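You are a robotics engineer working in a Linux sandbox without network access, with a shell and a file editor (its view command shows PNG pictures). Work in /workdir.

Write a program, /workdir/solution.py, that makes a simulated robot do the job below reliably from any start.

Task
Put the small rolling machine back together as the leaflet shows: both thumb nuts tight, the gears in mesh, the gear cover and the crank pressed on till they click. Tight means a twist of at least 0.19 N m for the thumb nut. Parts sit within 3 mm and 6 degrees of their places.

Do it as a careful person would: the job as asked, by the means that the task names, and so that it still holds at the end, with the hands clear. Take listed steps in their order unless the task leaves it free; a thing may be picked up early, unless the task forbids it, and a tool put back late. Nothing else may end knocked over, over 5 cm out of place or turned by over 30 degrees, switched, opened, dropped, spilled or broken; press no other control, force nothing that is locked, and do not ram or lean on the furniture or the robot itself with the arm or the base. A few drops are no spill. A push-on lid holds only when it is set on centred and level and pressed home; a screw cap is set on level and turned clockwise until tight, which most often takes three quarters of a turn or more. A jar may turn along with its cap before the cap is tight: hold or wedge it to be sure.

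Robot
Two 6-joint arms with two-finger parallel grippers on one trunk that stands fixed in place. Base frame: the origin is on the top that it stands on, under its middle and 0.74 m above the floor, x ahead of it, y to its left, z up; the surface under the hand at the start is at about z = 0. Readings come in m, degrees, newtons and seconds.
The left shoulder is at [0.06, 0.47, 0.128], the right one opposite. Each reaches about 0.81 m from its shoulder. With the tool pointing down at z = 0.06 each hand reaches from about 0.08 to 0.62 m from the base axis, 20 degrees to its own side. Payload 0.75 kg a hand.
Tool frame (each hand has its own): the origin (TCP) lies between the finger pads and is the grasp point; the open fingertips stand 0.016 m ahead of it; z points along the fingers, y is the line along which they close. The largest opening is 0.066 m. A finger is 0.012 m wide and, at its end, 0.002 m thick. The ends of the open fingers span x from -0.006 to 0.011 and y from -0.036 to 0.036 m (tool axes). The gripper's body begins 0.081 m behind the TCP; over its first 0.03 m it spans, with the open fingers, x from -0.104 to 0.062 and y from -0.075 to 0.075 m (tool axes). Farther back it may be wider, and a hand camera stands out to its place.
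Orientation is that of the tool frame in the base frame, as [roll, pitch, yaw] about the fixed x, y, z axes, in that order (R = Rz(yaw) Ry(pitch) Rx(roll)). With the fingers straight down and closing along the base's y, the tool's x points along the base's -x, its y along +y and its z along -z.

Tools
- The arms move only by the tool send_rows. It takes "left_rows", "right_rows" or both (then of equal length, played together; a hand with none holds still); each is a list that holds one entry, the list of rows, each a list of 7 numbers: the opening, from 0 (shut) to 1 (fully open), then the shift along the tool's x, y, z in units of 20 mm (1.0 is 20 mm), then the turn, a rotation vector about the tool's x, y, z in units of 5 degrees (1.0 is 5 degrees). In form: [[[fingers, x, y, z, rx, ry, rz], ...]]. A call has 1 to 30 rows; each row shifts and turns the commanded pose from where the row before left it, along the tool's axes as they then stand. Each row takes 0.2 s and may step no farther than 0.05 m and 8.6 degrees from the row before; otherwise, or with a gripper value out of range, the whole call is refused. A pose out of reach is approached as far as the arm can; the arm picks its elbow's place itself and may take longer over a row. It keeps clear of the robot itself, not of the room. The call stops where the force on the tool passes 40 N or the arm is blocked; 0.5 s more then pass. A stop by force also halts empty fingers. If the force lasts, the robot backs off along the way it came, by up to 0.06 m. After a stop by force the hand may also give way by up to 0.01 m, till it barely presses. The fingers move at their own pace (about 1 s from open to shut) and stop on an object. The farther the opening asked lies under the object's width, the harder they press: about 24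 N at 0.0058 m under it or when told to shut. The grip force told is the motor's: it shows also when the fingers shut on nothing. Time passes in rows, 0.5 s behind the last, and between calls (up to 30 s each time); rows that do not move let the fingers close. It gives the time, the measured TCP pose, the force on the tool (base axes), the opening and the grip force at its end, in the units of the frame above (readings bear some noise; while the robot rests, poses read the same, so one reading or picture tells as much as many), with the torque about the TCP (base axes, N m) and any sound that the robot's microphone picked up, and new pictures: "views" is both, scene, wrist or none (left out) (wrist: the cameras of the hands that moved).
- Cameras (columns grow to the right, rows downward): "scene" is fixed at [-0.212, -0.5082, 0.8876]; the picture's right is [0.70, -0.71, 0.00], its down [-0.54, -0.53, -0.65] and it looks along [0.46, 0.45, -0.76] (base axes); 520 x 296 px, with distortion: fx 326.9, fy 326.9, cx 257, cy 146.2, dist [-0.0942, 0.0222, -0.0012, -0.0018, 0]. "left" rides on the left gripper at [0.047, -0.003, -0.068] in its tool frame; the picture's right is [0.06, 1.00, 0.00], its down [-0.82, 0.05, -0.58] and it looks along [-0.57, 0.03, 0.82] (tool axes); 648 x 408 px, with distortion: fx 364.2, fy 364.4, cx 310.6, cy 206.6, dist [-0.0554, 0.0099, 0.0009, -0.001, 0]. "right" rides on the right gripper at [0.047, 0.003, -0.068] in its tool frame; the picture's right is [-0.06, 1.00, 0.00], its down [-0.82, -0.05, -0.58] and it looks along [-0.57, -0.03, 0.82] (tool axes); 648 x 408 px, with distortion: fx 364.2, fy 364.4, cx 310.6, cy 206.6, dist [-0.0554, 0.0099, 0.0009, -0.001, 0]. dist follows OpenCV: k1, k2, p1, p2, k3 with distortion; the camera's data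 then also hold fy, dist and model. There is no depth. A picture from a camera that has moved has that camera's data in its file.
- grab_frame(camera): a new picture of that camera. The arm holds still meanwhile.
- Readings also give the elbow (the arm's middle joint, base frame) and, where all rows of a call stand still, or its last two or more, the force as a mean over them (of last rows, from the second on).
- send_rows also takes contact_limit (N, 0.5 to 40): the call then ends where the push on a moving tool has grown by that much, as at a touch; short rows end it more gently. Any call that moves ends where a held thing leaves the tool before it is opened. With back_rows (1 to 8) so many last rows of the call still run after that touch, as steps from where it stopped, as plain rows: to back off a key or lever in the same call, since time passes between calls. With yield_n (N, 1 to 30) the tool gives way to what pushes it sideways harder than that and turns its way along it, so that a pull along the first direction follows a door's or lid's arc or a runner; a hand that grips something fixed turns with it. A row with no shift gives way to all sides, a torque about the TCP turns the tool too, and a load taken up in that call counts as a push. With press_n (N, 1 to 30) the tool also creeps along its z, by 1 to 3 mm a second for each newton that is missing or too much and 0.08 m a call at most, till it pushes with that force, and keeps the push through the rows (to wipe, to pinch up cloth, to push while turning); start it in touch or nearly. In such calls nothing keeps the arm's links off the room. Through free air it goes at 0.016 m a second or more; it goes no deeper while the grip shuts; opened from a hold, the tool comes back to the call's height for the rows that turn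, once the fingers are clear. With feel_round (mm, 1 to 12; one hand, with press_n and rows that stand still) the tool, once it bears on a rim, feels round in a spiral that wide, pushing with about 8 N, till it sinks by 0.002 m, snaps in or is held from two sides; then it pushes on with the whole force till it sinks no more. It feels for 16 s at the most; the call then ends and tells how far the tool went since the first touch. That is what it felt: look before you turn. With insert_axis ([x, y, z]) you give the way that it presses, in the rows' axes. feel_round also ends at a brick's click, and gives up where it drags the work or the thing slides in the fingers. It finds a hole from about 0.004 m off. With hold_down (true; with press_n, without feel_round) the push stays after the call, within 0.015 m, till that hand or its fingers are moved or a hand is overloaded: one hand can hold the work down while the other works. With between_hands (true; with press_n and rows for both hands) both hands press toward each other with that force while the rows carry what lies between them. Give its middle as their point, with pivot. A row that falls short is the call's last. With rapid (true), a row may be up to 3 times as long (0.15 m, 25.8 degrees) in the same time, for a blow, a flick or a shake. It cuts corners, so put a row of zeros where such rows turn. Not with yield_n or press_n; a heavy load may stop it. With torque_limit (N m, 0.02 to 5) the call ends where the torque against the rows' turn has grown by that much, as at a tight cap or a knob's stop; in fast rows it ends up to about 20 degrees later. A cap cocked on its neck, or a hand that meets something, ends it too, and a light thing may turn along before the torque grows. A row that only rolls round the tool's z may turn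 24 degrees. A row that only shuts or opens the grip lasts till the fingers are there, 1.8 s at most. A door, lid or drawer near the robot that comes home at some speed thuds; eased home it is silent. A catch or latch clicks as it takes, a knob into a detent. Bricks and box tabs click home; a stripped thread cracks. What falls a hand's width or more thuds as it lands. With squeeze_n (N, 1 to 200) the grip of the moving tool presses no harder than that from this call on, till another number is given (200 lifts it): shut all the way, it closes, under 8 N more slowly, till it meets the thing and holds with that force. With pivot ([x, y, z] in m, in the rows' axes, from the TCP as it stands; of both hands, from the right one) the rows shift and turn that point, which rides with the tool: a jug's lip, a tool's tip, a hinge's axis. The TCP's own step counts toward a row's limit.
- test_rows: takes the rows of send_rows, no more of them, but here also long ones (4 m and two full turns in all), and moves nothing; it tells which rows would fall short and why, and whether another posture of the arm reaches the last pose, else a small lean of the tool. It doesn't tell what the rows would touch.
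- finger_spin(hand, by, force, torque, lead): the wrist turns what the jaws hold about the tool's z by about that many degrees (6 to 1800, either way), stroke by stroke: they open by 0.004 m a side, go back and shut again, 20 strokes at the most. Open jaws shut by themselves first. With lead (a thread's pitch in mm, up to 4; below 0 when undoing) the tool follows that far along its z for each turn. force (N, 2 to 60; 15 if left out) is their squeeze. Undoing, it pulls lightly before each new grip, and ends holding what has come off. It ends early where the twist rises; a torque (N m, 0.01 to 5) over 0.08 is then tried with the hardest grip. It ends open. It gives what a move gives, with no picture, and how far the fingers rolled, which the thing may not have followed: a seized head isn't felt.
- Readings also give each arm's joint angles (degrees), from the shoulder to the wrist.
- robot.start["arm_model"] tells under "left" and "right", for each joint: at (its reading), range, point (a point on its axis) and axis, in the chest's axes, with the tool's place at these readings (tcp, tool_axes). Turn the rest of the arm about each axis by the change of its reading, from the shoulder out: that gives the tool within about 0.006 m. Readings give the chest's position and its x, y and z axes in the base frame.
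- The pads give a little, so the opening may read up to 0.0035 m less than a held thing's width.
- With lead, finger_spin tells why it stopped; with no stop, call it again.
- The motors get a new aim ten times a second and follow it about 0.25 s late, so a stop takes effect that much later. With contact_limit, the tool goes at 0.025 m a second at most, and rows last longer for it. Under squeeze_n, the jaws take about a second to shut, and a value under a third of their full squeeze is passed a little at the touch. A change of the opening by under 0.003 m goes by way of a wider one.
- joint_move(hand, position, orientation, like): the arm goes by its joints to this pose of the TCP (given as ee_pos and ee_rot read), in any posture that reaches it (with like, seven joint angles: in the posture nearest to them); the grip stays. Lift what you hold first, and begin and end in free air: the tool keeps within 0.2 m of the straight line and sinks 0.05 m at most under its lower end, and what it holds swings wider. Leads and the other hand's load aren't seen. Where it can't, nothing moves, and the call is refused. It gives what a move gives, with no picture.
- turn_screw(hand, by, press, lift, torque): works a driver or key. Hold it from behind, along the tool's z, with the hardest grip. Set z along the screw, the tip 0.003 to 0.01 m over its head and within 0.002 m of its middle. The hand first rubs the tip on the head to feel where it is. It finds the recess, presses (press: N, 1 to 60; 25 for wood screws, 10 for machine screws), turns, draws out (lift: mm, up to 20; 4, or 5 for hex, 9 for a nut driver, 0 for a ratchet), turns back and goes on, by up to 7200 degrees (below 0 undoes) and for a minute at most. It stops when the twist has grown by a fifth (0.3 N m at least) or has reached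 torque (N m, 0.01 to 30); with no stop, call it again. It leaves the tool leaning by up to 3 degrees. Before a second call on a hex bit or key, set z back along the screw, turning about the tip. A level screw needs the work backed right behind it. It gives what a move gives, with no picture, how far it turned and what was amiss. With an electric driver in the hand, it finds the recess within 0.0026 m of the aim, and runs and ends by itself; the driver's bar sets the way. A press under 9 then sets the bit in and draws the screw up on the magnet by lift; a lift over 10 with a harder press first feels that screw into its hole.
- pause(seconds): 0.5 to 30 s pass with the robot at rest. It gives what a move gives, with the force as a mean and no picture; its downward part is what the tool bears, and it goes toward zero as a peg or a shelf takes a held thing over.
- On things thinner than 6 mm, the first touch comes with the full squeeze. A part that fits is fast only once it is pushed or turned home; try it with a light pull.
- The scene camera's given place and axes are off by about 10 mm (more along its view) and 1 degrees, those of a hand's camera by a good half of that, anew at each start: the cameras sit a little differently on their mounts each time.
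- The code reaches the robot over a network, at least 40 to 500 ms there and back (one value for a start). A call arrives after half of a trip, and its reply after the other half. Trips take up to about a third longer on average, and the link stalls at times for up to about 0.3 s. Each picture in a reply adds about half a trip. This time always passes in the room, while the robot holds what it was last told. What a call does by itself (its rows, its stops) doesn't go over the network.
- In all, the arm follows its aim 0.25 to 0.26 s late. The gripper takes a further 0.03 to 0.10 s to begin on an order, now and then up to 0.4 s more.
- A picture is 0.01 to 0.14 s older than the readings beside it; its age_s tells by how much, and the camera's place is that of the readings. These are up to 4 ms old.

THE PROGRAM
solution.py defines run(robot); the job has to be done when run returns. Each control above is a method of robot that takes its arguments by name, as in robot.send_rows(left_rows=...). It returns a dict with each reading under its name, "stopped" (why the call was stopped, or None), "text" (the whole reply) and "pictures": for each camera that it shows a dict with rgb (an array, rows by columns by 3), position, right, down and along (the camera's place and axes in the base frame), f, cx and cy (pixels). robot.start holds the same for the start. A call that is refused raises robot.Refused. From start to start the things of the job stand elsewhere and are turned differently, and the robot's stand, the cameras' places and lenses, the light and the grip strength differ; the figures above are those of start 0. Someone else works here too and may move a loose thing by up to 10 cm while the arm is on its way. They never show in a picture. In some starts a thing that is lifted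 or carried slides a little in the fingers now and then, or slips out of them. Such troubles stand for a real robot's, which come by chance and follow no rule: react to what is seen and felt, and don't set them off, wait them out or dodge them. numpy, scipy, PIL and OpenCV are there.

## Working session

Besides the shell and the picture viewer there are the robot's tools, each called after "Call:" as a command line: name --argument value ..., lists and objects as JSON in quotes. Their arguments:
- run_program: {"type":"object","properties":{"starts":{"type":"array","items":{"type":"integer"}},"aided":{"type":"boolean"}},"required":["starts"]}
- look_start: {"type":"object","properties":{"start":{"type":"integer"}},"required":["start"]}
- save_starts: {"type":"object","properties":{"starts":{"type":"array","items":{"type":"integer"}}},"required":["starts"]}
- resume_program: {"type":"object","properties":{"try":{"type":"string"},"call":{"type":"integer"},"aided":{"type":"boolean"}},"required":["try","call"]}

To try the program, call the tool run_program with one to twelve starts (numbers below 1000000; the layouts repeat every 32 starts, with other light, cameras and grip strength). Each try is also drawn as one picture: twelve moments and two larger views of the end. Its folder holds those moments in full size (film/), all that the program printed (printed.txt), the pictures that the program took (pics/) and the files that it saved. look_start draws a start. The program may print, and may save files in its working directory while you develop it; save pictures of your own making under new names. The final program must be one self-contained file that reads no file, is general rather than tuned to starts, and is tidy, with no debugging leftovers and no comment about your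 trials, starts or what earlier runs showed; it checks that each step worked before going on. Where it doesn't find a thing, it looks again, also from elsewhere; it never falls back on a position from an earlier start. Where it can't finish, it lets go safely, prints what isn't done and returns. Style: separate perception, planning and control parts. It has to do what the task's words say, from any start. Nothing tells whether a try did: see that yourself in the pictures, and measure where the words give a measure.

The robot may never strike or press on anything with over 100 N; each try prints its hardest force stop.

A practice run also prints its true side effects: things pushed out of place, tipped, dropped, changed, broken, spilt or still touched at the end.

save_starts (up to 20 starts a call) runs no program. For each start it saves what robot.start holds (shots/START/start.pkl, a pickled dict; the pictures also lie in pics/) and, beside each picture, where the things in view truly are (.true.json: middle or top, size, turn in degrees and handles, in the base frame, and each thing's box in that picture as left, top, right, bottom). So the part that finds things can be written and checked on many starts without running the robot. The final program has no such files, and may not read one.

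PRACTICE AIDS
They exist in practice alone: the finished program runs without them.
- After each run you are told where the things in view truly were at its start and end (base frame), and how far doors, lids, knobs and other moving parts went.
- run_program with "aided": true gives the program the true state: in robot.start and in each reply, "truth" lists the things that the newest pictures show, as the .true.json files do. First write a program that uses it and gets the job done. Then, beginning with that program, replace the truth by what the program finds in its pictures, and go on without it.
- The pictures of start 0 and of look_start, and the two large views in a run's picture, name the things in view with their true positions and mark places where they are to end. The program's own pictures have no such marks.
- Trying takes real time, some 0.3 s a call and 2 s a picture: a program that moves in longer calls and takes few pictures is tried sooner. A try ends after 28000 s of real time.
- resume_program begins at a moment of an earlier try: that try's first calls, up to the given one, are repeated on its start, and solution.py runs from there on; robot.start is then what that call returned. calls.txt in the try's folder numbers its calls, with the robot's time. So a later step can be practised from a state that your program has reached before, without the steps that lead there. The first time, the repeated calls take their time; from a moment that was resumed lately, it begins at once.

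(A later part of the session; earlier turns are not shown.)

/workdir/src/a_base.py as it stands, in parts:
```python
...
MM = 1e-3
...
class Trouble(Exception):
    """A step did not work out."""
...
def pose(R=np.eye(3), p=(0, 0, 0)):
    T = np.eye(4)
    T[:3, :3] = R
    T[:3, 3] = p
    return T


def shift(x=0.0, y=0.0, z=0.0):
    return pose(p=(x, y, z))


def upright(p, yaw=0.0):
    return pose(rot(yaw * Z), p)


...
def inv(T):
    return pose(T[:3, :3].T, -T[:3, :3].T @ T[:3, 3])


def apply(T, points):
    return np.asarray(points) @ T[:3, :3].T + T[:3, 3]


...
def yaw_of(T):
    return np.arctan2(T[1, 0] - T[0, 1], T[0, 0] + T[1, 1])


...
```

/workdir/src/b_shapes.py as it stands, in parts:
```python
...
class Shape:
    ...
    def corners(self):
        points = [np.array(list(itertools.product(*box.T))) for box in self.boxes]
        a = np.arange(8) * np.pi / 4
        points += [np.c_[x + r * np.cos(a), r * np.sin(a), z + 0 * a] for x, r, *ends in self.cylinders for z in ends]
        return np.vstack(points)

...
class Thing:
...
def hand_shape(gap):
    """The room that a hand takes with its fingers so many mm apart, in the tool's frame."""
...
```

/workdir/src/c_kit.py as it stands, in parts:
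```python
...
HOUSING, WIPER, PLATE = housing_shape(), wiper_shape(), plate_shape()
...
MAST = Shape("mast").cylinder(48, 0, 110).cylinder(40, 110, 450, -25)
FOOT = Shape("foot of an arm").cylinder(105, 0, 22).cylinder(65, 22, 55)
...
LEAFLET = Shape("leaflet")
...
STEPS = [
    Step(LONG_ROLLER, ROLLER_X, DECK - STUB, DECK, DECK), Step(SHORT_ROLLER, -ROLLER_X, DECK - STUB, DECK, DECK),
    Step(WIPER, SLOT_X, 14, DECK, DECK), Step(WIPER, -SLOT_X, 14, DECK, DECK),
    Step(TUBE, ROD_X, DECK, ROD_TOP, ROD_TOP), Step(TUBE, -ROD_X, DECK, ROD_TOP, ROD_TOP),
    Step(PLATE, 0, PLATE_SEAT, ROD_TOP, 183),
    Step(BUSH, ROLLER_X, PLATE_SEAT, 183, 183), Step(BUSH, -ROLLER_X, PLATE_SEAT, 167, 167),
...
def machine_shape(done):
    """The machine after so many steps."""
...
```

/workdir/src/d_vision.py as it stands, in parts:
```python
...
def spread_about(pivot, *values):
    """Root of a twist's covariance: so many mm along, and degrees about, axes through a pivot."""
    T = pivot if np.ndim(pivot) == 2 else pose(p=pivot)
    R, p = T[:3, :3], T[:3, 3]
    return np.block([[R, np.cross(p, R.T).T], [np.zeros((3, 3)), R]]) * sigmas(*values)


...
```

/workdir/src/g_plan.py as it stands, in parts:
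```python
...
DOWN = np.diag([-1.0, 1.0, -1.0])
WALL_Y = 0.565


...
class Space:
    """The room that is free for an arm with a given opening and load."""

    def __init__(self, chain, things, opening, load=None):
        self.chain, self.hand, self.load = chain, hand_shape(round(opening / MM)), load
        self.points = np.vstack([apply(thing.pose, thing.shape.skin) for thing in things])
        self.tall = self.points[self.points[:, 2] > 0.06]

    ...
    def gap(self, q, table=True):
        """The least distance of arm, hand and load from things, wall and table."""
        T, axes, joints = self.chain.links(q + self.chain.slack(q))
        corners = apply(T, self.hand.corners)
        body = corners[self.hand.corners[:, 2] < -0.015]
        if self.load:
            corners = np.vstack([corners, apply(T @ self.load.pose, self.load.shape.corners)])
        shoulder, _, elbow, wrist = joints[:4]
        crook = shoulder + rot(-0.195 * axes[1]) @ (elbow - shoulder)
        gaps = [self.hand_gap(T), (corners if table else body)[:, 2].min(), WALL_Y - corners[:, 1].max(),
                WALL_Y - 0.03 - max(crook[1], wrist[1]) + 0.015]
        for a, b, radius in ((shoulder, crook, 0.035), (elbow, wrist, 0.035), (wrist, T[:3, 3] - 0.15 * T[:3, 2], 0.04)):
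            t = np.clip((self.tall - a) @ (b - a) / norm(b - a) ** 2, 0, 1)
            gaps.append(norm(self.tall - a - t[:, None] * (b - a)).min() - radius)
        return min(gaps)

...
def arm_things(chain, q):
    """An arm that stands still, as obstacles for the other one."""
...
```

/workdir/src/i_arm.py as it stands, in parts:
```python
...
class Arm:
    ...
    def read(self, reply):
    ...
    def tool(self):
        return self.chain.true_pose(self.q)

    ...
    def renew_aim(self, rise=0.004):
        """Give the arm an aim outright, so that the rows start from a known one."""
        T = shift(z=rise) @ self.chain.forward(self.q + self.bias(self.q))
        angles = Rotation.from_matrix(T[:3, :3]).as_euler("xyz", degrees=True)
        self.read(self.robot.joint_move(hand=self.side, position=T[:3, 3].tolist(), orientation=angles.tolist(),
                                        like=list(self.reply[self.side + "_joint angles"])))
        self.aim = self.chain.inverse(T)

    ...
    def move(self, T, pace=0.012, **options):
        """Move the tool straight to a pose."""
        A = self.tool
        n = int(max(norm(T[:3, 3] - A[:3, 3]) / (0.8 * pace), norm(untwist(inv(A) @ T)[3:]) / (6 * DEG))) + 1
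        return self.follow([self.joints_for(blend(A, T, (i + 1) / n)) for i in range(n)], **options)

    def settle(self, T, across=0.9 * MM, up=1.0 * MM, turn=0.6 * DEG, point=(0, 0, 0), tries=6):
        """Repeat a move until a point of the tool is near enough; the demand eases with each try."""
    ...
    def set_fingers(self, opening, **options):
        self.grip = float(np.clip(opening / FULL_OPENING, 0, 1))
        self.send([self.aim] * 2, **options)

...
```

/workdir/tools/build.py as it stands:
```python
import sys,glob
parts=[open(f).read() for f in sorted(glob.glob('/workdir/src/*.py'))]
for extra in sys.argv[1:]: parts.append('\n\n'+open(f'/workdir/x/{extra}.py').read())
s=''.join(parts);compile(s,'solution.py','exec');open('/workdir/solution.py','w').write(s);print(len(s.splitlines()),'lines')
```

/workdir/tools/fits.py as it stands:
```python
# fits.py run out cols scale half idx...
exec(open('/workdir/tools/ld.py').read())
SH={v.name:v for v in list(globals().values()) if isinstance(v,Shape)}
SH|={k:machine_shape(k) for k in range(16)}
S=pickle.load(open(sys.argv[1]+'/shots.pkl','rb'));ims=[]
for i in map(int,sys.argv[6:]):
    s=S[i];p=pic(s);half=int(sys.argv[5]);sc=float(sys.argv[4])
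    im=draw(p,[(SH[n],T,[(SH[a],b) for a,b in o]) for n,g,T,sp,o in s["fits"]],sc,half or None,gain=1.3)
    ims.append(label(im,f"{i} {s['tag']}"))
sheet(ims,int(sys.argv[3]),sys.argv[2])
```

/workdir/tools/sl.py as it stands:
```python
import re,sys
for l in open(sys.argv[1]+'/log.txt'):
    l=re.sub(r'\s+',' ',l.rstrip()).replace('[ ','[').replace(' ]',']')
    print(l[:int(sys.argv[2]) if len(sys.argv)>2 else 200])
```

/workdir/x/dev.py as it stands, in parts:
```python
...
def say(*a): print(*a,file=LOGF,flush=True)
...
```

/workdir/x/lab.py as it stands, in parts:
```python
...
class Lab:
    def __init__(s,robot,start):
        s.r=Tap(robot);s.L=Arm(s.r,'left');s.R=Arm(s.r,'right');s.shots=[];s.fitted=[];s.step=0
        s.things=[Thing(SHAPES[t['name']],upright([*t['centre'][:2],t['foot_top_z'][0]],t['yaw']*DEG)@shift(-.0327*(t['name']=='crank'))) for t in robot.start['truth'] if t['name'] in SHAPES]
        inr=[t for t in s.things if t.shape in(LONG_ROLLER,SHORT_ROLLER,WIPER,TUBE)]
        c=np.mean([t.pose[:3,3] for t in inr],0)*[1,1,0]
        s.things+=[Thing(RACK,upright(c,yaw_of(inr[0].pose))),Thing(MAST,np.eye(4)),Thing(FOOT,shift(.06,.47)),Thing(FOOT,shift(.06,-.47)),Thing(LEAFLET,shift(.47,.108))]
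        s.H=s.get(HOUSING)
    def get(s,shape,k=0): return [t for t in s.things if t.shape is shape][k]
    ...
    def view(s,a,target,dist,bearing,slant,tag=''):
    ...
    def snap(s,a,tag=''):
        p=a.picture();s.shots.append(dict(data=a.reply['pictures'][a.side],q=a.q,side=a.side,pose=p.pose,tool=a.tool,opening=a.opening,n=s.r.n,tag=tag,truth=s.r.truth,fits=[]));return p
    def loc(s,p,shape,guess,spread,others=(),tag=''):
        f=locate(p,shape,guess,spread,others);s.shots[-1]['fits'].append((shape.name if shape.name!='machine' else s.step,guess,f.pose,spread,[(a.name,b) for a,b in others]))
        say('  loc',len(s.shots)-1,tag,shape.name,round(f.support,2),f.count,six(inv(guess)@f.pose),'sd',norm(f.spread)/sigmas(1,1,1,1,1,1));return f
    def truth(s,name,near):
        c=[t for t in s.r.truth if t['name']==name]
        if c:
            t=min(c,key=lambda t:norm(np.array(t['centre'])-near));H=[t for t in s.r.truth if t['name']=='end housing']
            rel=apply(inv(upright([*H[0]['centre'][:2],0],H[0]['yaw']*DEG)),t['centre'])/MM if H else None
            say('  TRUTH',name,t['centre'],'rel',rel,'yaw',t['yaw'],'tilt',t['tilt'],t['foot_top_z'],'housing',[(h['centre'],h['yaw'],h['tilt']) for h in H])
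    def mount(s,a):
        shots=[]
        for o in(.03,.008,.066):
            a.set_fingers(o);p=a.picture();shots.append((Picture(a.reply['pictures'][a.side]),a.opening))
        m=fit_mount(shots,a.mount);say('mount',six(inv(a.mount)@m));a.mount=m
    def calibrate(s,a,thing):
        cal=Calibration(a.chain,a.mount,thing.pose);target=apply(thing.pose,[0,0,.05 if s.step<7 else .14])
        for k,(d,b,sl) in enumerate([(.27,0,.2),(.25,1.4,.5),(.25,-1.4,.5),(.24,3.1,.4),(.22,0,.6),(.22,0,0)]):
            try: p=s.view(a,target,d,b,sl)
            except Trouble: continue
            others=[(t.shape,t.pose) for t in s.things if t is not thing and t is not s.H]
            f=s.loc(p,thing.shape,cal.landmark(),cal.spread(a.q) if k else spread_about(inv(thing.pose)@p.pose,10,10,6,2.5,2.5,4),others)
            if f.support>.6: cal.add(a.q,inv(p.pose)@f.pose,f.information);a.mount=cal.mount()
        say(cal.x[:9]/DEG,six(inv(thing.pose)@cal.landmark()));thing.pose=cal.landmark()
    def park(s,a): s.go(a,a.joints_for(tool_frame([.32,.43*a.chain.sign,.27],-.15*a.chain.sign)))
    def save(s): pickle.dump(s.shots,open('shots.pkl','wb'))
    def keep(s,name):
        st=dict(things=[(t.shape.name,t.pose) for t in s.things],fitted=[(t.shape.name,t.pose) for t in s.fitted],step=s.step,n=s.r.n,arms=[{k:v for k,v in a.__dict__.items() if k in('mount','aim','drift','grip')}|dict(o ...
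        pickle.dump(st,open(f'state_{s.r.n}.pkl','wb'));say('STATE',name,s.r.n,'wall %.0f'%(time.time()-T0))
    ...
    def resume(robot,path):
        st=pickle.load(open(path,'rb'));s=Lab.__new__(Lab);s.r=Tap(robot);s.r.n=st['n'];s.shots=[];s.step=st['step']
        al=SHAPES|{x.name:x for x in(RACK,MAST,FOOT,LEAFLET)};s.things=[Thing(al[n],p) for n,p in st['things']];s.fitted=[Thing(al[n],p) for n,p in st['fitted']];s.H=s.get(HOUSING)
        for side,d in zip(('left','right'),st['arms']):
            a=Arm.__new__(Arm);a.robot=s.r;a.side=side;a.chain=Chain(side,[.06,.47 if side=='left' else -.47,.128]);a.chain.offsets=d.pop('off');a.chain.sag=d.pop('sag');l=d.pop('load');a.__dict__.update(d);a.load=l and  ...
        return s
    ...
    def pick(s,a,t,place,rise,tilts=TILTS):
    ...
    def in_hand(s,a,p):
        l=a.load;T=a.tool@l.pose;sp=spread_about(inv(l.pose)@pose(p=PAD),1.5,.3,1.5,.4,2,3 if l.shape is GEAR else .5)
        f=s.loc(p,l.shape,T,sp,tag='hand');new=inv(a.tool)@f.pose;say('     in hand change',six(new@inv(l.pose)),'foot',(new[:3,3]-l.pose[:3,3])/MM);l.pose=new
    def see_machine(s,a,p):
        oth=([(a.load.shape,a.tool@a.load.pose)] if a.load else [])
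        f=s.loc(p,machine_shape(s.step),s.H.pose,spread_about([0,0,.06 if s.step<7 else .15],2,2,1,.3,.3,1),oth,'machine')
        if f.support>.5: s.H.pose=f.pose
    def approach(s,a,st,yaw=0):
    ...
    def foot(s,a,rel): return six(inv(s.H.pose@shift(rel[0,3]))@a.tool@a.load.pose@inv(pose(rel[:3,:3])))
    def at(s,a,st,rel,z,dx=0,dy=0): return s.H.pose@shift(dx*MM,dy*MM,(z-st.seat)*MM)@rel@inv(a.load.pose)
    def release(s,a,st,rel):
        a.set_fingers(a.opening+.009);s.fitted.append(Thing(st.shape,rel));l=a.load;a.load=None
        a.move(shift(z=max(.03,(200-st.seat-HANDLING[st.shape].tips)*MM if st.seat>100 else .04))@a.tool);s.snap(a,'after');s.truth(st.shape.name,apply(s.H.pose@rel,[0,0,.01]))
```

```bash
cd /workdir && python tools/sl.py runs/029_start17 250
```

```text
[0.32 0.43 0.27]
 loc 0 far gear cover 1.0 128 [0.83 -3.6 -0.19 -0.23 0.18 0.05] sd [0.08 0.12 0.14 0.18 0.22 0.11]
grip [-4.48 0. 27.53 0. 144. 0.]
 loc 1 near gear cover 0.88 104 [-0.43 1.61 -0.61 0.33 0.1 -0.24] sd [0.12 0.07 0.09 0.17 0.09 0.07]
pick gear cover calls 3 err [0.15 0.43 0.66 -0.05 -0.04 -0.08] after [0.31 0.44 1.03 0.01 -0.04 0.] open 0.0411 grip 29.1 F [2.2 0.7 4.3]
 loc 2 hand gear cover 0.88 102 [0.96 0.37 0.18 -0.01 0.16 -0.12] sd [0.14 0.05 0.05 0.13 0.06 0.07]
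 in hand change [-0.95 0.38 0.45 0.08 0.16 0.09] foot [-0.88 0.37 0.42]
 loc 3 hand gear cover 1.0 102 [-0.13 0.09 -0.12 0.24 -0.02 0.03] sd [0.14 0.04 0.05 0.1 0.06 0.07]
 in hand change [0.18 -0.03 0.02 -0.22 -0.02 0.12] foot [0.18 0.09 0.03]
 loc 3 machine machine 0.83 50 [-1.26 -1.43 0.64 0.02 0.1 -0.16] sd [0.83 0.85 0.5 0.24 0.14 0.26]
STATE cover 441 wall 86
 hover [-0.37 -0.08 189.16 0.29 0.12 0.15]
 z 181 [-1.41 -0.66 179.79 -0.03 0.23 0.02] [1.5 4. 0.]
 z 175 [-1.7 -0.53 175.69 0.21 0.23 0.31] [2.5 4.7 1.5]
 z 169 [-2.12 -1.26 168.33 -0.11 0.33 0.29] [1.8 5.9 0.6]
 z 163 [-2.02 -0.83 162.92 -0.11 0.24 0.26] [2.3 4.8 1.1]
 z 157 [-2.31 -0.77 159.99 -0.02 0.73 0.26] [2.2 5.2 1.5]
 z 151 [-3.28 -0.33 160.35 -0.09 1.23 -0.1] [0.7 0.6 5.7]
 z 148 [-4.85 0.02 160.42 0.41 1.82 0.32] [0.2 0.7 8.8]
 z 145 [-5.23 0.08 160.48 0.18 2.22 -0.12] [0.8 2.3 10.2]
 z 142 [-5.06 0.41 160.66 0.43 2.71 0.07] [0. 3. 11.5]
 z 139 [-4.88 0.16 160.67 0.12 2.81 -0.39] [-1. -0.9 9.5]
 z 136 [-5.69 -0.09 160.54 0.44 3.22 0.24] [-1.4 -2.3 12.9]
 z 133 [-5.39 -0.08 160.59 0.22 3.42 0.01] [0. 1.4 13.3]
 z 130 [-6.13 0.11 160.53 0.3 3.71 0.04] [-0.2 -1.2 13.5]
 z 127 [-7.08 0.79 159.88 0.32 4.11 -0.28] [-0.5 -0.8 14.7]
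 z 124 [-7.12 0.98 158.8 0.78 4.21 0.34] [0. -0.5 15.2]
 z 121 [-7.41 0.68 157.66 0.33 4.51 -0.11] [-0.3 -1.3 16.4]
 z 118 [-7.92 0.5 155.52 0.55 4.41 -0.] [-0.6 -3.6 16.3]
 TRUTH gear cover [0.251, 0.146, 0.17] rel [-7.07 0.02 170.] yaw 82.0 tilt 11 [0.15, 0.189] housing [([0.25, 0.139, 0.078], -98.0, 0)]
['stopped', 'text', 'clock', 'left_ee_pos', 'left_ee_rot', 'left_contact_force', 'left_mean force', 'left_wrist_torque', 'left_opening', 'left_grasp_force', 'left_joint angles', 'left_elbow', 'right_ee_pos', 'right_ee_rot', 'right_contact_force', 'ri
 TRUTH gear cover [0.251, 0.144, 0.167] rel [-5.09 0.29 167.] yaw 82.0 tilt 22 [0.142, 0.191] housing [([0.25, 0.139, 0.078], -98.0, 0)]
STATE crank 471 wall 179
 loc 7 machine 0.42 421 [6.01 10.51 -1.72 -0.07 0.04 0.57] sd [0.39 0.45 0.14 0.17 0.15 0.06]
 loc 8 far crank 0.7 176 [2.27 4.17 -2.3 0.02 0.01 0.43] sd [0.25 0.06 0.43 0.16 0.27 0.07]
grip [-2.85 0. 20.69 179.01 -0. 18.82]
 loc 9 near crank 0.83 94 [-2.41 -0.54 0.36 -0.11 0.49 -0.04] sd [0.09 0.05 0.42 0.19 0.27 0.1]
pick crank calls 3 err [1.09 0.25 -0.05 -0.02 0.05 0.09] after [0.82 0.53 0.11 -0.2 0.04 -0.01] open 0.0166 grip 28.4 F [0.8 -0.2 4.9]
 loc 10 hand crank 0.88 52 [-0.64 -0.06 -2.03 -0.14 -0.38 0.84] sd [0.19 0.09 0.22 0.3 0.53 0.17]
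 in hand change [-1.19 0.04 1.84 0.04 0.38 -0.85] foot [-1.05 0.06 1.85]
STATE held 485 wall 193
 loc 11 hand crank 0.82 51 [0.17 0.03 1.24 0.01 0.35 0.19] sd [0.21 0.09 0.22 0.29 0.55 0.16]
 in hand change [0.56 -0.03 -1.16 0.04 -0.35 -0.18] foot [0.42 -0.04 -1.18]
 loc 11 machine machine 0.26 190 [-4.24 -0.43 0.94 0.01 0.09 0.08] sd [0.44 0.59 0.19 0.24 0.15 0.06]
 hover [-0.34 0.33 186.34 -0.03 -0.02 0.05]
 z 181 [0.48 0.6 184.47 0.15 -0.34 0.18] [1.5 -1.6 5.5]
 z 176 [2.5 0.92 184.65 0.69 -1.17 0.19] [0.9 0.2 11.8]
 z 173 [2.61 1.52 184.72 1.25 -1.6 0.11] [-0.5 0.1 13.9]
 z 170 [3.38 1.23 184.14 1.33 -1.91 0.13] [-0.2 0.7 14.6]
 z 167 [3.86 1.69 183.98 1.61 -2.23 0.29] [0.1 1.9 17.8]
 z 164 [4.5 0.89 183.8 1.78 -2.53 -0.17] [0.1 1.3 19.4]
 z 161 [4.99 1.59 183.57 2.14 -2.96 0.12] [-1.3 2.7 21.6]
 z 158 [5.42 1.58 183.3 2.31 -3.27 -0.04] [-2.4 3.1 22.1]
 z 155 [6.39 1.69 182.75 2.58 -3.69 0.13] [-1.9 2.5 23.8]
 z 152 [7.51 2.22 182.11 2.84 -4.11 0.2] [-1.5 2.4 28.4]
 TRUTH crank [0.245, 0.084, 0.2] rel [55.16 2.7 200.] yaw -98.0 tilt 7 [0.178, 0.223] housing [([0.25, 0.139, 0.078], -98.0, 0)]
['stopped', 'text', 'clock', 'left_ee_pos', 'left_ee_rot', 'left_contact_force', 'left_mean force', 'left_wrist_torque', 'left_opening', 'left_grasp_force', 'left_joint angles', 'left_elbow', 'right_ee_pos', 'right_ee_rot', 'right_contact_force', 'ri
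 # 501 send_rows heard: thud
 TRUTH crank [0.229, -0.024, 0.01] rel [164.34 1.89 10.] yaw 79.0 tilt 165 [-0.018, 0.039] housing [([0.25, 0.139, 0.078], -98.0, 0)]
STATE end 508 wall 270
```

```bash
cd /workdir && cat > x/e7.py <<'EOF'
def click(s,a,st,rel):
    pt=a.load.pose[:3,3]
    a.move(s.at(a,st,rel,st.start+8));a.settle(s.at(a,st,rel,st.start+4),1.5*MM,point=pt,up=2*MM);say(' hover',s.foot(a,rel))
    for k in range(6):
        T=s.at(a,st,rel,st.mouth+3.5);a.move(T);n0=s.r.n;a.settle(T,.7*MM,1.5*MM,point=pt);say(' settled',s.r.n-n0,s.foot(a,rel),a.force)
        if k==0: p=s.snap(a);s.in_hand(a,p);s.see_machine(a,p);s.truth(st.shape.name,a.tool[:3,3]);say(s.foot(a,rel));continue
        a.move(s.at(a,st,rel,st.mouth-7),pace=.003,free=False);f=s.foot(a,rel);say(' peck',k,f,a.force)
        if f[2]<st.mouth-3: break
    else: raise Trouble('no')
    for z in np.r_[np.arange(st.mouth-10,st.seat-35,-3)]:
        a.move(s.at(a,st,rel,z),pace=.003,free=False);say(' z',z,s.foot(a,rel),a.force)
        if a.force[2]>25 or 'click' in a.reply['text']: break
    s.snap(a,'pressed');s.truth(st.shape.name,a.tool[:3,3]);say(list(a.reply)[-8:])
    a.move(s.at(a,st,rel,st.seat),free=False)
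def run(robot):
    s=Lab.resume(robot,'/workdir/runs/029_start17/state_441.pkl');a=s.R
    try:
        st=STEPS[13];rel=upright([0,0,.142],round(yaw_of(inv(s.H.pose)@a.tool@a.load.pose)/np.pi)*np.pi);click(s,a,st,rel);s.release(a,st,rel);s.step+=1
        a.set_fingers(.066);s.view(a,apply(s.H.pose,[0,0,.16]),.14,0,.7,'m');s.park(a);s.keep('crank')
        a=s.L;a.set_fingers(.066);p=s.view(a,apply(s.H.pose,[0,0,.14]),.2,0,.3);s.H.pose=s.loc(p,machine_shape(14),s.H.pose,spread_about([0,0,.14],8,8,1,.3,.3,2)).pose
        st=STEPS[14];s.pick(a,s.get(st.shape),s.H.pose@upright([st.x*MM,0,st.seat*MM]),(st.start-st.seat+8)*MM);s.keep('held')
        rel=s.approach(a,st);click(s,a,st,rel);s.release(a,st,rel);s.step+=1
        a.set_fingers(.066);s.view(a,apply(s.H.pose,[0,0,.16]),.16,0,.9,'m');s.view(a,apply(s.H.pose,[0,0,.16]),.16,1.5,.9,'m');s.keep('end')
    finally: s.save();print(time.time()-T0)
EOF
python tools/build.py dev lab e5 e7
```

```text
1261 lines
```

Call:
resume_program --try "029_start17" --call 441 --aided true

```text
start 17: the program ran to its end; ended at 905 s after 82 calls; force stops 0; side effects: none; picture: runs/030_start17/film.png
truly, at the start (base frame, m): end housing middle [0.25, 0.141, 0.078], turned -95.0 degrees; long roller middle [0.36, 0.412, 0.093], turned -99.0 degrees; short roller middle [0.351, 0.353, 0.085], turned -99.0 degrees; side plate middle [0.344, -0.045, 0.015], turned -96.0 degrees; blue wiper middle [0.291, 0.422, 0.066], turned -99.0 degrees; spacer tube middle [0.342, 0.293, 0.075], turned -99.0 degrees; nylon bush middle [0.355, 0.114, 0.007], turned 180.0 degrees; brass gear middle [0.43, 0.116, 0.005], turned -71.0 degrees; blue wiper middle [0.282, 0.363, 0.066], turned -99.0 degrees; spacer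 tube middle [0.273, 0.304, 0.075], turned -99.0 degrees; nylon bush middle [0.377, 0.184, 0.007], turned 162.0 degrees; brass gear middle [0.34, -0.15, 0.005], turned 96.0 degrees; thumb nut middle [0.073, 0.179, 0.009], turned 47.0 degrees; thumb nut middle [0.212, -0.076, 0.009], turned 35.0 degrees; gear cover middle [0.091, -0.154, 0.013], turned 176.0 degrees; crank middle [0.132, 0.122, 0.018], turned -87.0 degrees
truly, at the end (base frame, m): end housing middle [0.251, 0.14, 0.078], turned -98.0 degrees; long roller middle [0.249, 0.127, 0.099], turned 139.0 degrees; short roller middle [0.253, 0.153, 0.091], turned -172.0 degrees; side plate middle [0.251, 0.14, 0.139], turned -98.0 degrees; blue wiper middle [0.247, 0.109, 0.074], turned 82.0 degrees; spacer tube middle [0.244, 0.086, 0.081], turned 10.0 degrees; blue wiper middle [0.256, 0.172, 0.074], turned -98.0 degrees; spacer tube middle [0.259, 0.193, 0.081], turned -157.0 degrees; thumb nut middle [0.073, 0.179, 0.009], turned 47.0 degrees; thumb nut middle [0.244, 0.087, 0.15], turned -24.0 degrees; gear cover middle [0.251, 0.14, 0.155], turned 82.0 degrees; crank middle [0.245, 0.094, 0.187], turned -98.0 degrees; clear barrel middle [0.29, -0.46, 0.056], turned -90.0 degrees; knurled head middle [0.28, -0.38, 0.011], turned -90.0 degrees; brass die middle [0.19, -0.47, 0.006], turned -90.0 degrees; teal end cap middle [0.27, -0.315, 0.008], turned 90.0 degrees
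154.82560062408447
```

```bash
cd /workdir && python tools/sl.py runs/030_start17 180
```

```text
 hover [0.16 -0.08 187.77 0.05 0.03 0.01]
 settled 2 [0.32 -0.51 162.16 -0.13 -0.17 0.07] [0.9 2.2 -1.]
 loc 0 hand gear cover 0.99 102 [0.09 -0. -0.03 -0.03 -0.04 -0.06] sd [0.17 0.04 0.06 0.1 0.07 0.08]
 in hand change [-0.04 0.02 0.07 0.06 -0.04 0.03] foot [-0.05 -0. 0.08]
 loc 0 machine machine 0.0 0 [0. 0. 0. 0. 0. 0.] sd [2.15 2.15 1. 0.3 0.3 1.]
 TRUTH gear cover [0.25, 0.139, 0.176] rel [0. 0. 176.] yaw 82.0 tilt 0 [0.163, 0.189] housing [([0.25, 0.139, 0.078], -98.0, 0)]
[0.21 -0.41 162.53 -0.09 -0.13 0.01]
 settled 0 [0.24 -0.61 162.63 -0.09 -0.13 0.01] [1. 2.5 1.2]
 peck 1 [-0.03 0.79 153.82 0.15 -0.04 -0.22] [1.1 4.7 0.6]
 z 150 [0.34 1.15 151.32 0.24 -0.04 -0.19] [1.1 2.8 1.4]
 z 147 [-0.11 1.24 149.74 0.24 0.06 -0.21] [0.9 3.5 1.]
 z 144 [-0.55 -0.16 147.27 0.08 0.17 0.09] [1.3 3.3 0.5]
 z 141 [0.41 0.57 142.36 0. 0.07 -0.08] [1.2 2.6 1.3]
 z 138 [0.3 0.66 142.46 0. 0.07 -0.08] [-0.1 -2.4 1.7]
 # 458 send_rows heard: snap
 z 135 [0.92 0.45 141.5 0.01 0.37 -0.11] [-0.4 -4.4 6.9]
 z 132 [1.02 0.5 141.39 0.09 0.36 -0.17] [-2. -7.7 8.8]
 z 129 [0.7 0.52 141.44 0.1 0.66 -0.18] [-2.3 -7.5 11.3]
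 z 126 [0.67 0.58 141.29 0.11 0.96 -0.1] [-3.1 -8.9 9.2]
 z 123 [-0.37 0.71 141.43 0.2 1.26 -0.07] [-2.4 -8.5 10.4]
 z 120 [-0.3 0.8 141.37 0.21 1.56 -0.08] [-3.9 -10.8 11.3]
 z 117 [-1.06 0.95 141.46 0.31 2.16 -0.07] [-1.4 -9.8 13.4]
 z 114 [-1.29 0.97 141.36 0.39 2.25 -0.14] [-2.5 -10.1 13.5]
 z 111 [-1.28 1.18 141.14 0.4 2.65 -0.06] [-2.9 -11.3 13.7]
 z 108 [-1.93 1.35 141.19 0.41 2.95 -0.07] [-3. -13. 15.7]
 TRUTH gear cover [0.251, 0.14, 0.155] rel [0.99 0.12 155.] yaw 82.0 tilt 0 [0.142, 0.168] housing [([0.251, 0.141, 0.078], -97.0, 0)]
['right_grasp_force', 'right_joint angles', 'right_elbow', "right joints allow a turn about the tool's z of", 'chest position', 'chest axes', 'truth', 'pictures']
 TRUTH gear cover [0.251, 0.14, 0.155] rel [0. -0. 155.] yaw 82.0 tilt 0 [0.142, 0.168] housing [([0.251, 0.14, 0.078], -98.0, 0)]
STATE crank 476 wall 83
 loc 4 machine 0.64 424 [3.57 12.28 -1.54 0.27 0.35 0.61] sd [0.25 0.32 0.11 0.11 0.09 0.05]
 loc 5 far crank 0.66 176 [2.62 3.9 -2.46 0.05 0.02 0.45] sd [0.25 0.06 0.44 0.16 0.27 0.07]
grip [1. 0. 20. 0. 180. 0.]
 loc 6 near crank 0.55 176 [-0. -0.06 0.14 0.18 -0.25 0.24] sd [0.2 0.05 0.38 0.13 0.28 0.06]
pick crank calls 3 err [0.08 0.07 -0.5 -0.12 -0.17 -0.01] after [0.19 -0.03 -0.1 -0.02 -0.26 -0.11] open 0.0166 grip 29.1 F [0.3 -0.5 6.8]
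 loc 7 hand crank 0.6 117 [-0.64 -0.05 0.29 0.28 2.39 -0.36] sd [0.4 0.05 0.4 0.13 0.48 0.07]
 in hand change [-0.2 -0.15 -0.24 -0.27 2.39 0.36] foot [0.64 -0.05 -0.3]
STATE held 490 wall 94
 loc 8 hand crank 0.66 117 [0.35 -0.14 -1.09 -0.25 -0.99 0.06] sd [0.3 0.04 0.31 0.14 0.35 0.06]
 in hand change [0.04 -0.05 1.08 0.25 -0.98 -0.06] foot [-0.3 -0.13 1.11]
 loc 8 machine machine 0.87 84 [-0.38 0.3 0.6 0.22 -0.01 -0.47] sd [0.79 0.29 0.13 0.11 0.27 0.11]
 hover [-0.7 0.46 186.45 -0.1 0.03 0.05]
 settled 2 [0.32 -0.34 186.38 0.1 0.11 -0.04] [-0.8 -0.6 -0.6]
 loc 9 hand crank 0.64 118 [0.34 -0.01 -0.45 0.07 -0.13 -0.01] sd [0.31 0.04 0.33 0.13 0.38 0.06]
 in hand change [-0.28 -0.04 0.46 -0.07 -0.13 0.01] foot [-0.33 -0.01 0.46]
 loc 9 machine machine 0.81 90 [1.05 0.25 -0.65 0.12 -0.1 0.27] sd [0.45 0.29 0.11 0.1 0.15 0.07]
 TRUTH crank [0.245, 0.096, 0.208] rel [44.41 0.18 208.] yaw -98.0 tilt 0 [0.189, 0.226] housing [([0.251, 0.14, 0.078], -98.0, 0)]
[-0.06 -0.26 186.55 0.05 0.09 -0.32]
 settled 2 [0.06 -0.15 186.65 0.04 -0.01 -0.12] [0.4 -1.2 -0.5]
 peck 1 [-0.06 0.02 174.05 0.14 -0.12 -0.05] [-0.1 -2.1 1.]
 z 173 [0.03 0.14 173.95 0.14 -0.12 -0.05] [-0.2 0.1 1.]
 z 170 [-0.04 -0.1 169.25 0.13 -0.22 0.04] [0.9 -1.5 0.6]
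 z 167 [0.78 0.24 168.66 0.23 -0.33 0.04] [-0.5 0.7 0.7]
 # 506 send_rows heard: snap
 z 164 [0.76 0.12 166.06 0.22 -0.43 0.03] [-0.6 -1.1 6.]
 z 161 [1.08 0.08 166.07 0.31 -0.73 -0.07] [0.8 0.6 9.6]
 z 158 [0.93 0.25 166. 0.6 -1.14 0.13] [-1.8 -0.9 12.7]
 z 155 [1.35 0.39 166.02 0.89 -1.45 0.14] [-0.5 -0.1 15.5]
 z 152 [2.35 1.01 165.86 1.17 -1.86 0.05] [-1.5 2. 15.8]
 z 149 [2.78 1.16 165.19 1.46 -2.17 0.06] [-2.1 0.4 20.8]
 z 146 [2.68 1.06 164.1 1.55 -2.38 0.06] [-2.6 1.8 20.9]
 z 143 [2.81 1.03 164.02 1.74 -2.68 0.07] [-3.1 3.1 25.3]
 TRUTH crank [0.246, 0.093, 0.187] rel [47.24 1.59 187.] yaw -98.0 tilt 0 [0.168, 0.205] housing [([0.251, 0.14, 0.078], -98.0, 0)]
['right_grasp_force', 'right_joint angles', 'right_elbow', "left joints allow a turn about the tool's z of", 'chest position', 'chest axes', 'truth', 'pictures']
 TRUTH crank [0.245, 0.094, 0.187] rel [46.39 0.46 187.] yaw -98.0 tilt 0 [0.168, 0.205] housing [([0.251, 0.14, 0.078], -98.0, 0)]
STATE end 523 wall 155
```

```bash
cd /workdir
python - <<'EOF'
import json,numpy as np
names={}
for s in range(32):
    T=[]
    for f in('scene','left','right'): T+=json.load(open(f'shots/{s}/pics/000_{f}.true.json'))['things']
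    d={t['name']:t for t in T}
    for n,t in d.items(): names.setdefault(n,[]).append(t['size'])
    g=lambda n:(f"{d[n]['centre'][0]:.3f},{d[n]['centre'][1]:.3f},{d[n]['yaw']:.0f}" if n in d else '-').ljust(18)
    print(s,*[g(n) for n in('end housing','rolling machine leaflet','clay extruder leaflet','teal end cap','clear barrel','pine parts block','side plate')])
for n,v in names.items(): print(n,len(v),v[0])
EOF
python tools/fits.py runs/030_start17 v/a.png 3 1.6 160 4 5 6 7 8 9
```

```text
0 0.145,0.175,84     -                  -                  -                  -                  -                  0.290,-0.109,-80  
1 0.266,0.060,-100   -                  -                  -                  -                  -                  0.318,-0.108,-107 
2 0.201,0.124,-76    -                  -                  -                  0.240,-0.510,-90   -                  0.295,-0.035,-64  
3 0.109,0.181,-26    -                  -                  -                  -                  -                  0.389,-0.097,-100 
4 0.235,0.121,15     0.567,0.108,-91    -                  -                  -                  0.368,0.302,-97    0.367,-0.053,-90  
5 0.185,0.114,-74    -                  -                  -                  -                  -                  0.310,0.008,-89   
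6 0.295,0.129,84     -                  -                  -                  -                  -                  0.382,-0.120,-88  
7 0.282,0.131,-104   -                  -                  -                  -                  -                  0.269,-0.068,-104 
8 0.231,0.139,-173   -                  -                  -                  -                  -                  0.358,-0.011,-101 
9 0.088,0.144,-91    -                  -                  -                  -                  -                  0.363,-0.108,-102 
10 0.193,0.013,-94    -                  -                  -                  -                  -                  0.413,-0.115,-111 
11 0.389,0.188,-155   -                  -                  -                  -                  -                  0.385,0.001,-86   
12 0.081,0.303,-29    -                  -                  -                  -                  -                  0.259,0.036,-122  
13 0.312,0.095,80     -                  -                  -                  -                  -                  0.399,-0.061,-88  
14 0.258,0.059,38     -                  -                  -                  -                  -                  0.429,-0.061,-86  
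15 0.111,0.175,-152   -                  -                  -                  -                  -                  0.302,-0.094,-85  
16 0.235,0.057,24     -                  -                  -                  -                  -                  0.368,-0.100,-66  
17 0.250,0.141,-95    -                  -                  -                  -                  -                  0.344,-0.045,-96  
18 0.332,0.062,-19    -                  -                  -                  -                  -                  0.356,-0.113,-107 
19 0.399,0.272,95     -                  -                  -                  -                  -                  0.398,0.005,-84   
20 0.251,0.093,74     -                  -                  -                  0.290,-0.510,-90   -                  0.356,-0.090,-87  
21 0.255,0.031,-78    -                  -                  -                  -                  -                  0.388,-0.044,-71  
22 0.318,0.026,80     -                  -                  -                  -                  -                  0.427,-0.067,-93  
23 0.268,0.107,-74    -                  -                  0.270,-0.365,90    0.290,-0.510,-90   -                  0.372,-0.055,-84  
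24 0.193,-0.032,66    -                  -                  -                  -                  -                  0.329,-0.135,-78  
25 0.300,0.112,-76    -                  -                  -                  -                  -                  0.357,-0.122,-79  
26 0.107,0.258,-113   -                  -                  -                  -                  -                  0.299,0.052,-96   
27 0.121,0.180,166    -                  -                  -                  -                  -                  0.435,-0.019,-83  
28 0.248,0.122,-97    -                  -                  -                  -                  -                  0.347,-0.035,-125 
29 0.320,0.119,65     -                  -                  -                  -                  -                  0.397,-0.112,-60  
30 0.122,0.146,6      -                  -                  -                  -                  -                  0.313,-0.024,-77  
31 0.144,0.088,3      -                  -                  -                  0.240,-0.510,-90   -                  0.314,-0.059,-67  
end housing 32 [0.132, 0.066, 0.156]
long roller 31 [0.025, 0.025, 0.168]
short roller 32 [0.025, 0.025, 0.152]
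side plate 32 [0.132, 0.054, 0.006]
blue wiper 32 [0.006, 0.02, 0.12]
spacer tube 32 [0.013, 0.012, 0.11]
nylon bush 31 [0.021, 0.02, 0.014]
brass gear 32 [0.03, 0.029, 0.01]
thumb nut 32 [0.025, 0.024, 0.017]
gear cover 31 [0.068, 0.042, 0.026]
crank 31 [0.083, 0.018, 0.036]
clear barrel 4 [0.039, 0.037, 0.111]
pine rest 4 [0.08, 0.08, 0.012]
rolling machine leaflet 1 [0.42, 0.193, 0.265]
pine parts block 1 [0.18, 0.13, 0.04]
knurled head 1 [0.039, 0.037, 0.022]
teal end cap 1 [0.018, 0.018, 0.015]
extruder leaflet 1 [0.42, 0.193, 0.265]
```

View /workdir/v/a.png

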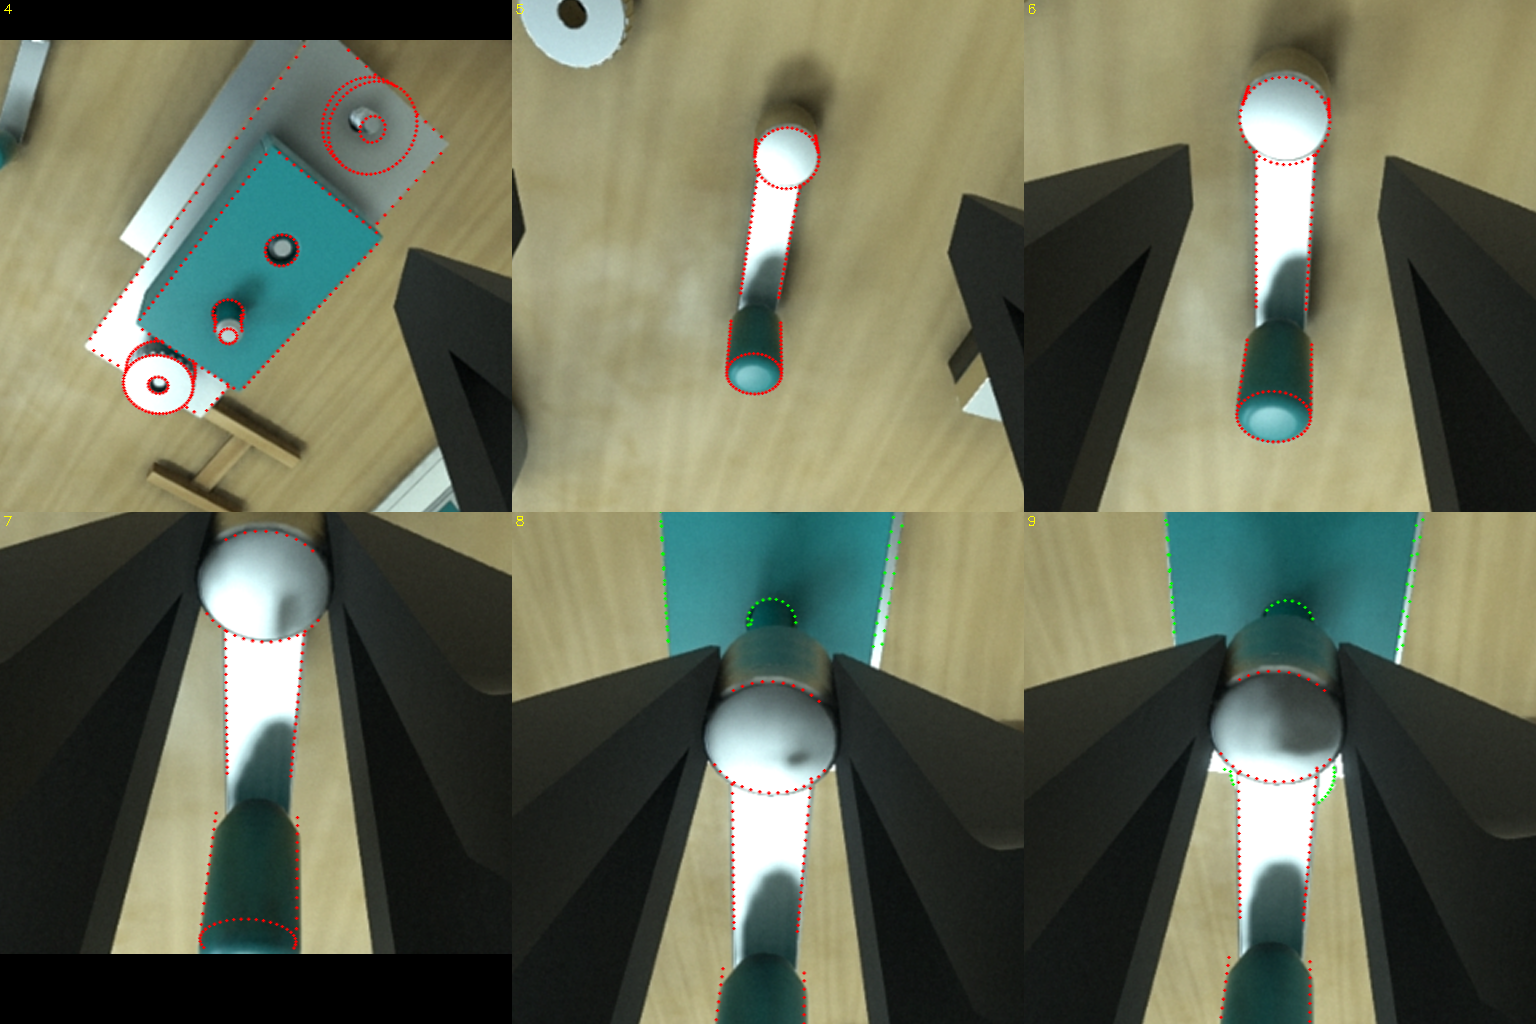

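```bash
cd /workdir && python - <<'EOF'
s=open('src/g_plan.py').read()
s=s.replace('''WALL_Y = 0.565
''','')
s=s.replace('''    def __init__(self, chain, things, opening, load=None):
        self.chain, self.hand, self.load = chain, hand_shape(round(opening / MM)), load
''','''    def __init__(self, chain, things, opening, load=None, wall=0.57, floor=0.0):
        self.chain, self.hand, self.load = chain, hand_shape(round(opening / MM)), load
        self.wall, self.floor = wall, floor
''')
s=s.replace('''(corners if table else body)[:, 2].min(), WALL_Y - corners[:, 1].max(),
                WALL_Y - 0.03 - max(crook[1], wrist[1]) + 0.015]''','''(corners if table else body)[:, 2].min() - self.floor,
                self.wall - corners[:, 1].max(), self.wall - 0.02 - max(crook[1], wrist[1])]''')
open('src/g_plan.py','w').write(s)
EOF
cat > x/e8.py <<'EOF'
def run(robot):
    s=Lab(robot,0);L,R=s.L,s.R;floor=[.185]
    s.things=[t for t in s.things if t.shape is not LEAFLET]+[Thing(LEAFLET,shift(.41,y)) for y in(.25,.0,-.55)]
    def space(a,*k,**kw):
        o=R if a is L else L;return Space(a.chain,[t for t in s.things if t.shape in(MAST,FOOT,LEAFLET)]+arm_things(o.chain,o.q),a.opening,floor=floor[0])
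    s.space=space
    def look(a,x,y,tag,z=0,d=.34):
        try: s.view(a,np.array([x,y,z]),d,0,0,tag)
        except Trouble as e: say('no',x,y,e)
    try:
        L.renew_aim(.02);R.renew_aim(.02);s.park(R);s.mount(L)
        look(L,.24,.12,'pre');look(L,.12,.2,'pre')
        s.calibrate(L,s.H)
        for x,y in((.12,.42),(.3,.45),(.42,.42),(.42,.2),(.25,.25),(.1,.2),(.12,-.02),(.4,-.02),(.35,-.2)): look(L,x,y,'L')
        s.park(L);s.mount(R);s.calibrate(R,s.get(PLATE))
        for x,y in((.12,-.05),(.1,-.25),(.4,-.28),(.4,-.05)): look(R,x,y,'R')
        s.keep('end')
    finally: s.save();print(round(time.time()-T0))
EOF
python - <<'EOF'
s=open('/workdir/x/lab.py').read()
s=s.replace("target=apply(thing.pose,[0,0,.05 if s.step<7 else .14])","target=apply(thing.pose,[0,0,0 if thing.shape is PLATE else .05 if s.step<7 else .14])")
s=s.replace("[(.27,0,.2),(.25,1.4,.5),(.25,-1.4,.5),(.24,3.1,.4),(.22,0,.6),(.22,0,0)]","[(.3,0,.2),(.3,1.4,.5),(.3,-1.4,.5),(.3,3.1,.4),(.3,0,.55),(.27,0,0)]")
s=s.replace("p=s.view(a,target,d,b,sl)","p=s.view(a,target,d+.03*(thing.shape is PLATE),b,sl,'cal')")
open('/workdir/x/lab.py','w').write(s)
EOF
python tools/build.py dev lab e8
```

```text
1230 lines
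```

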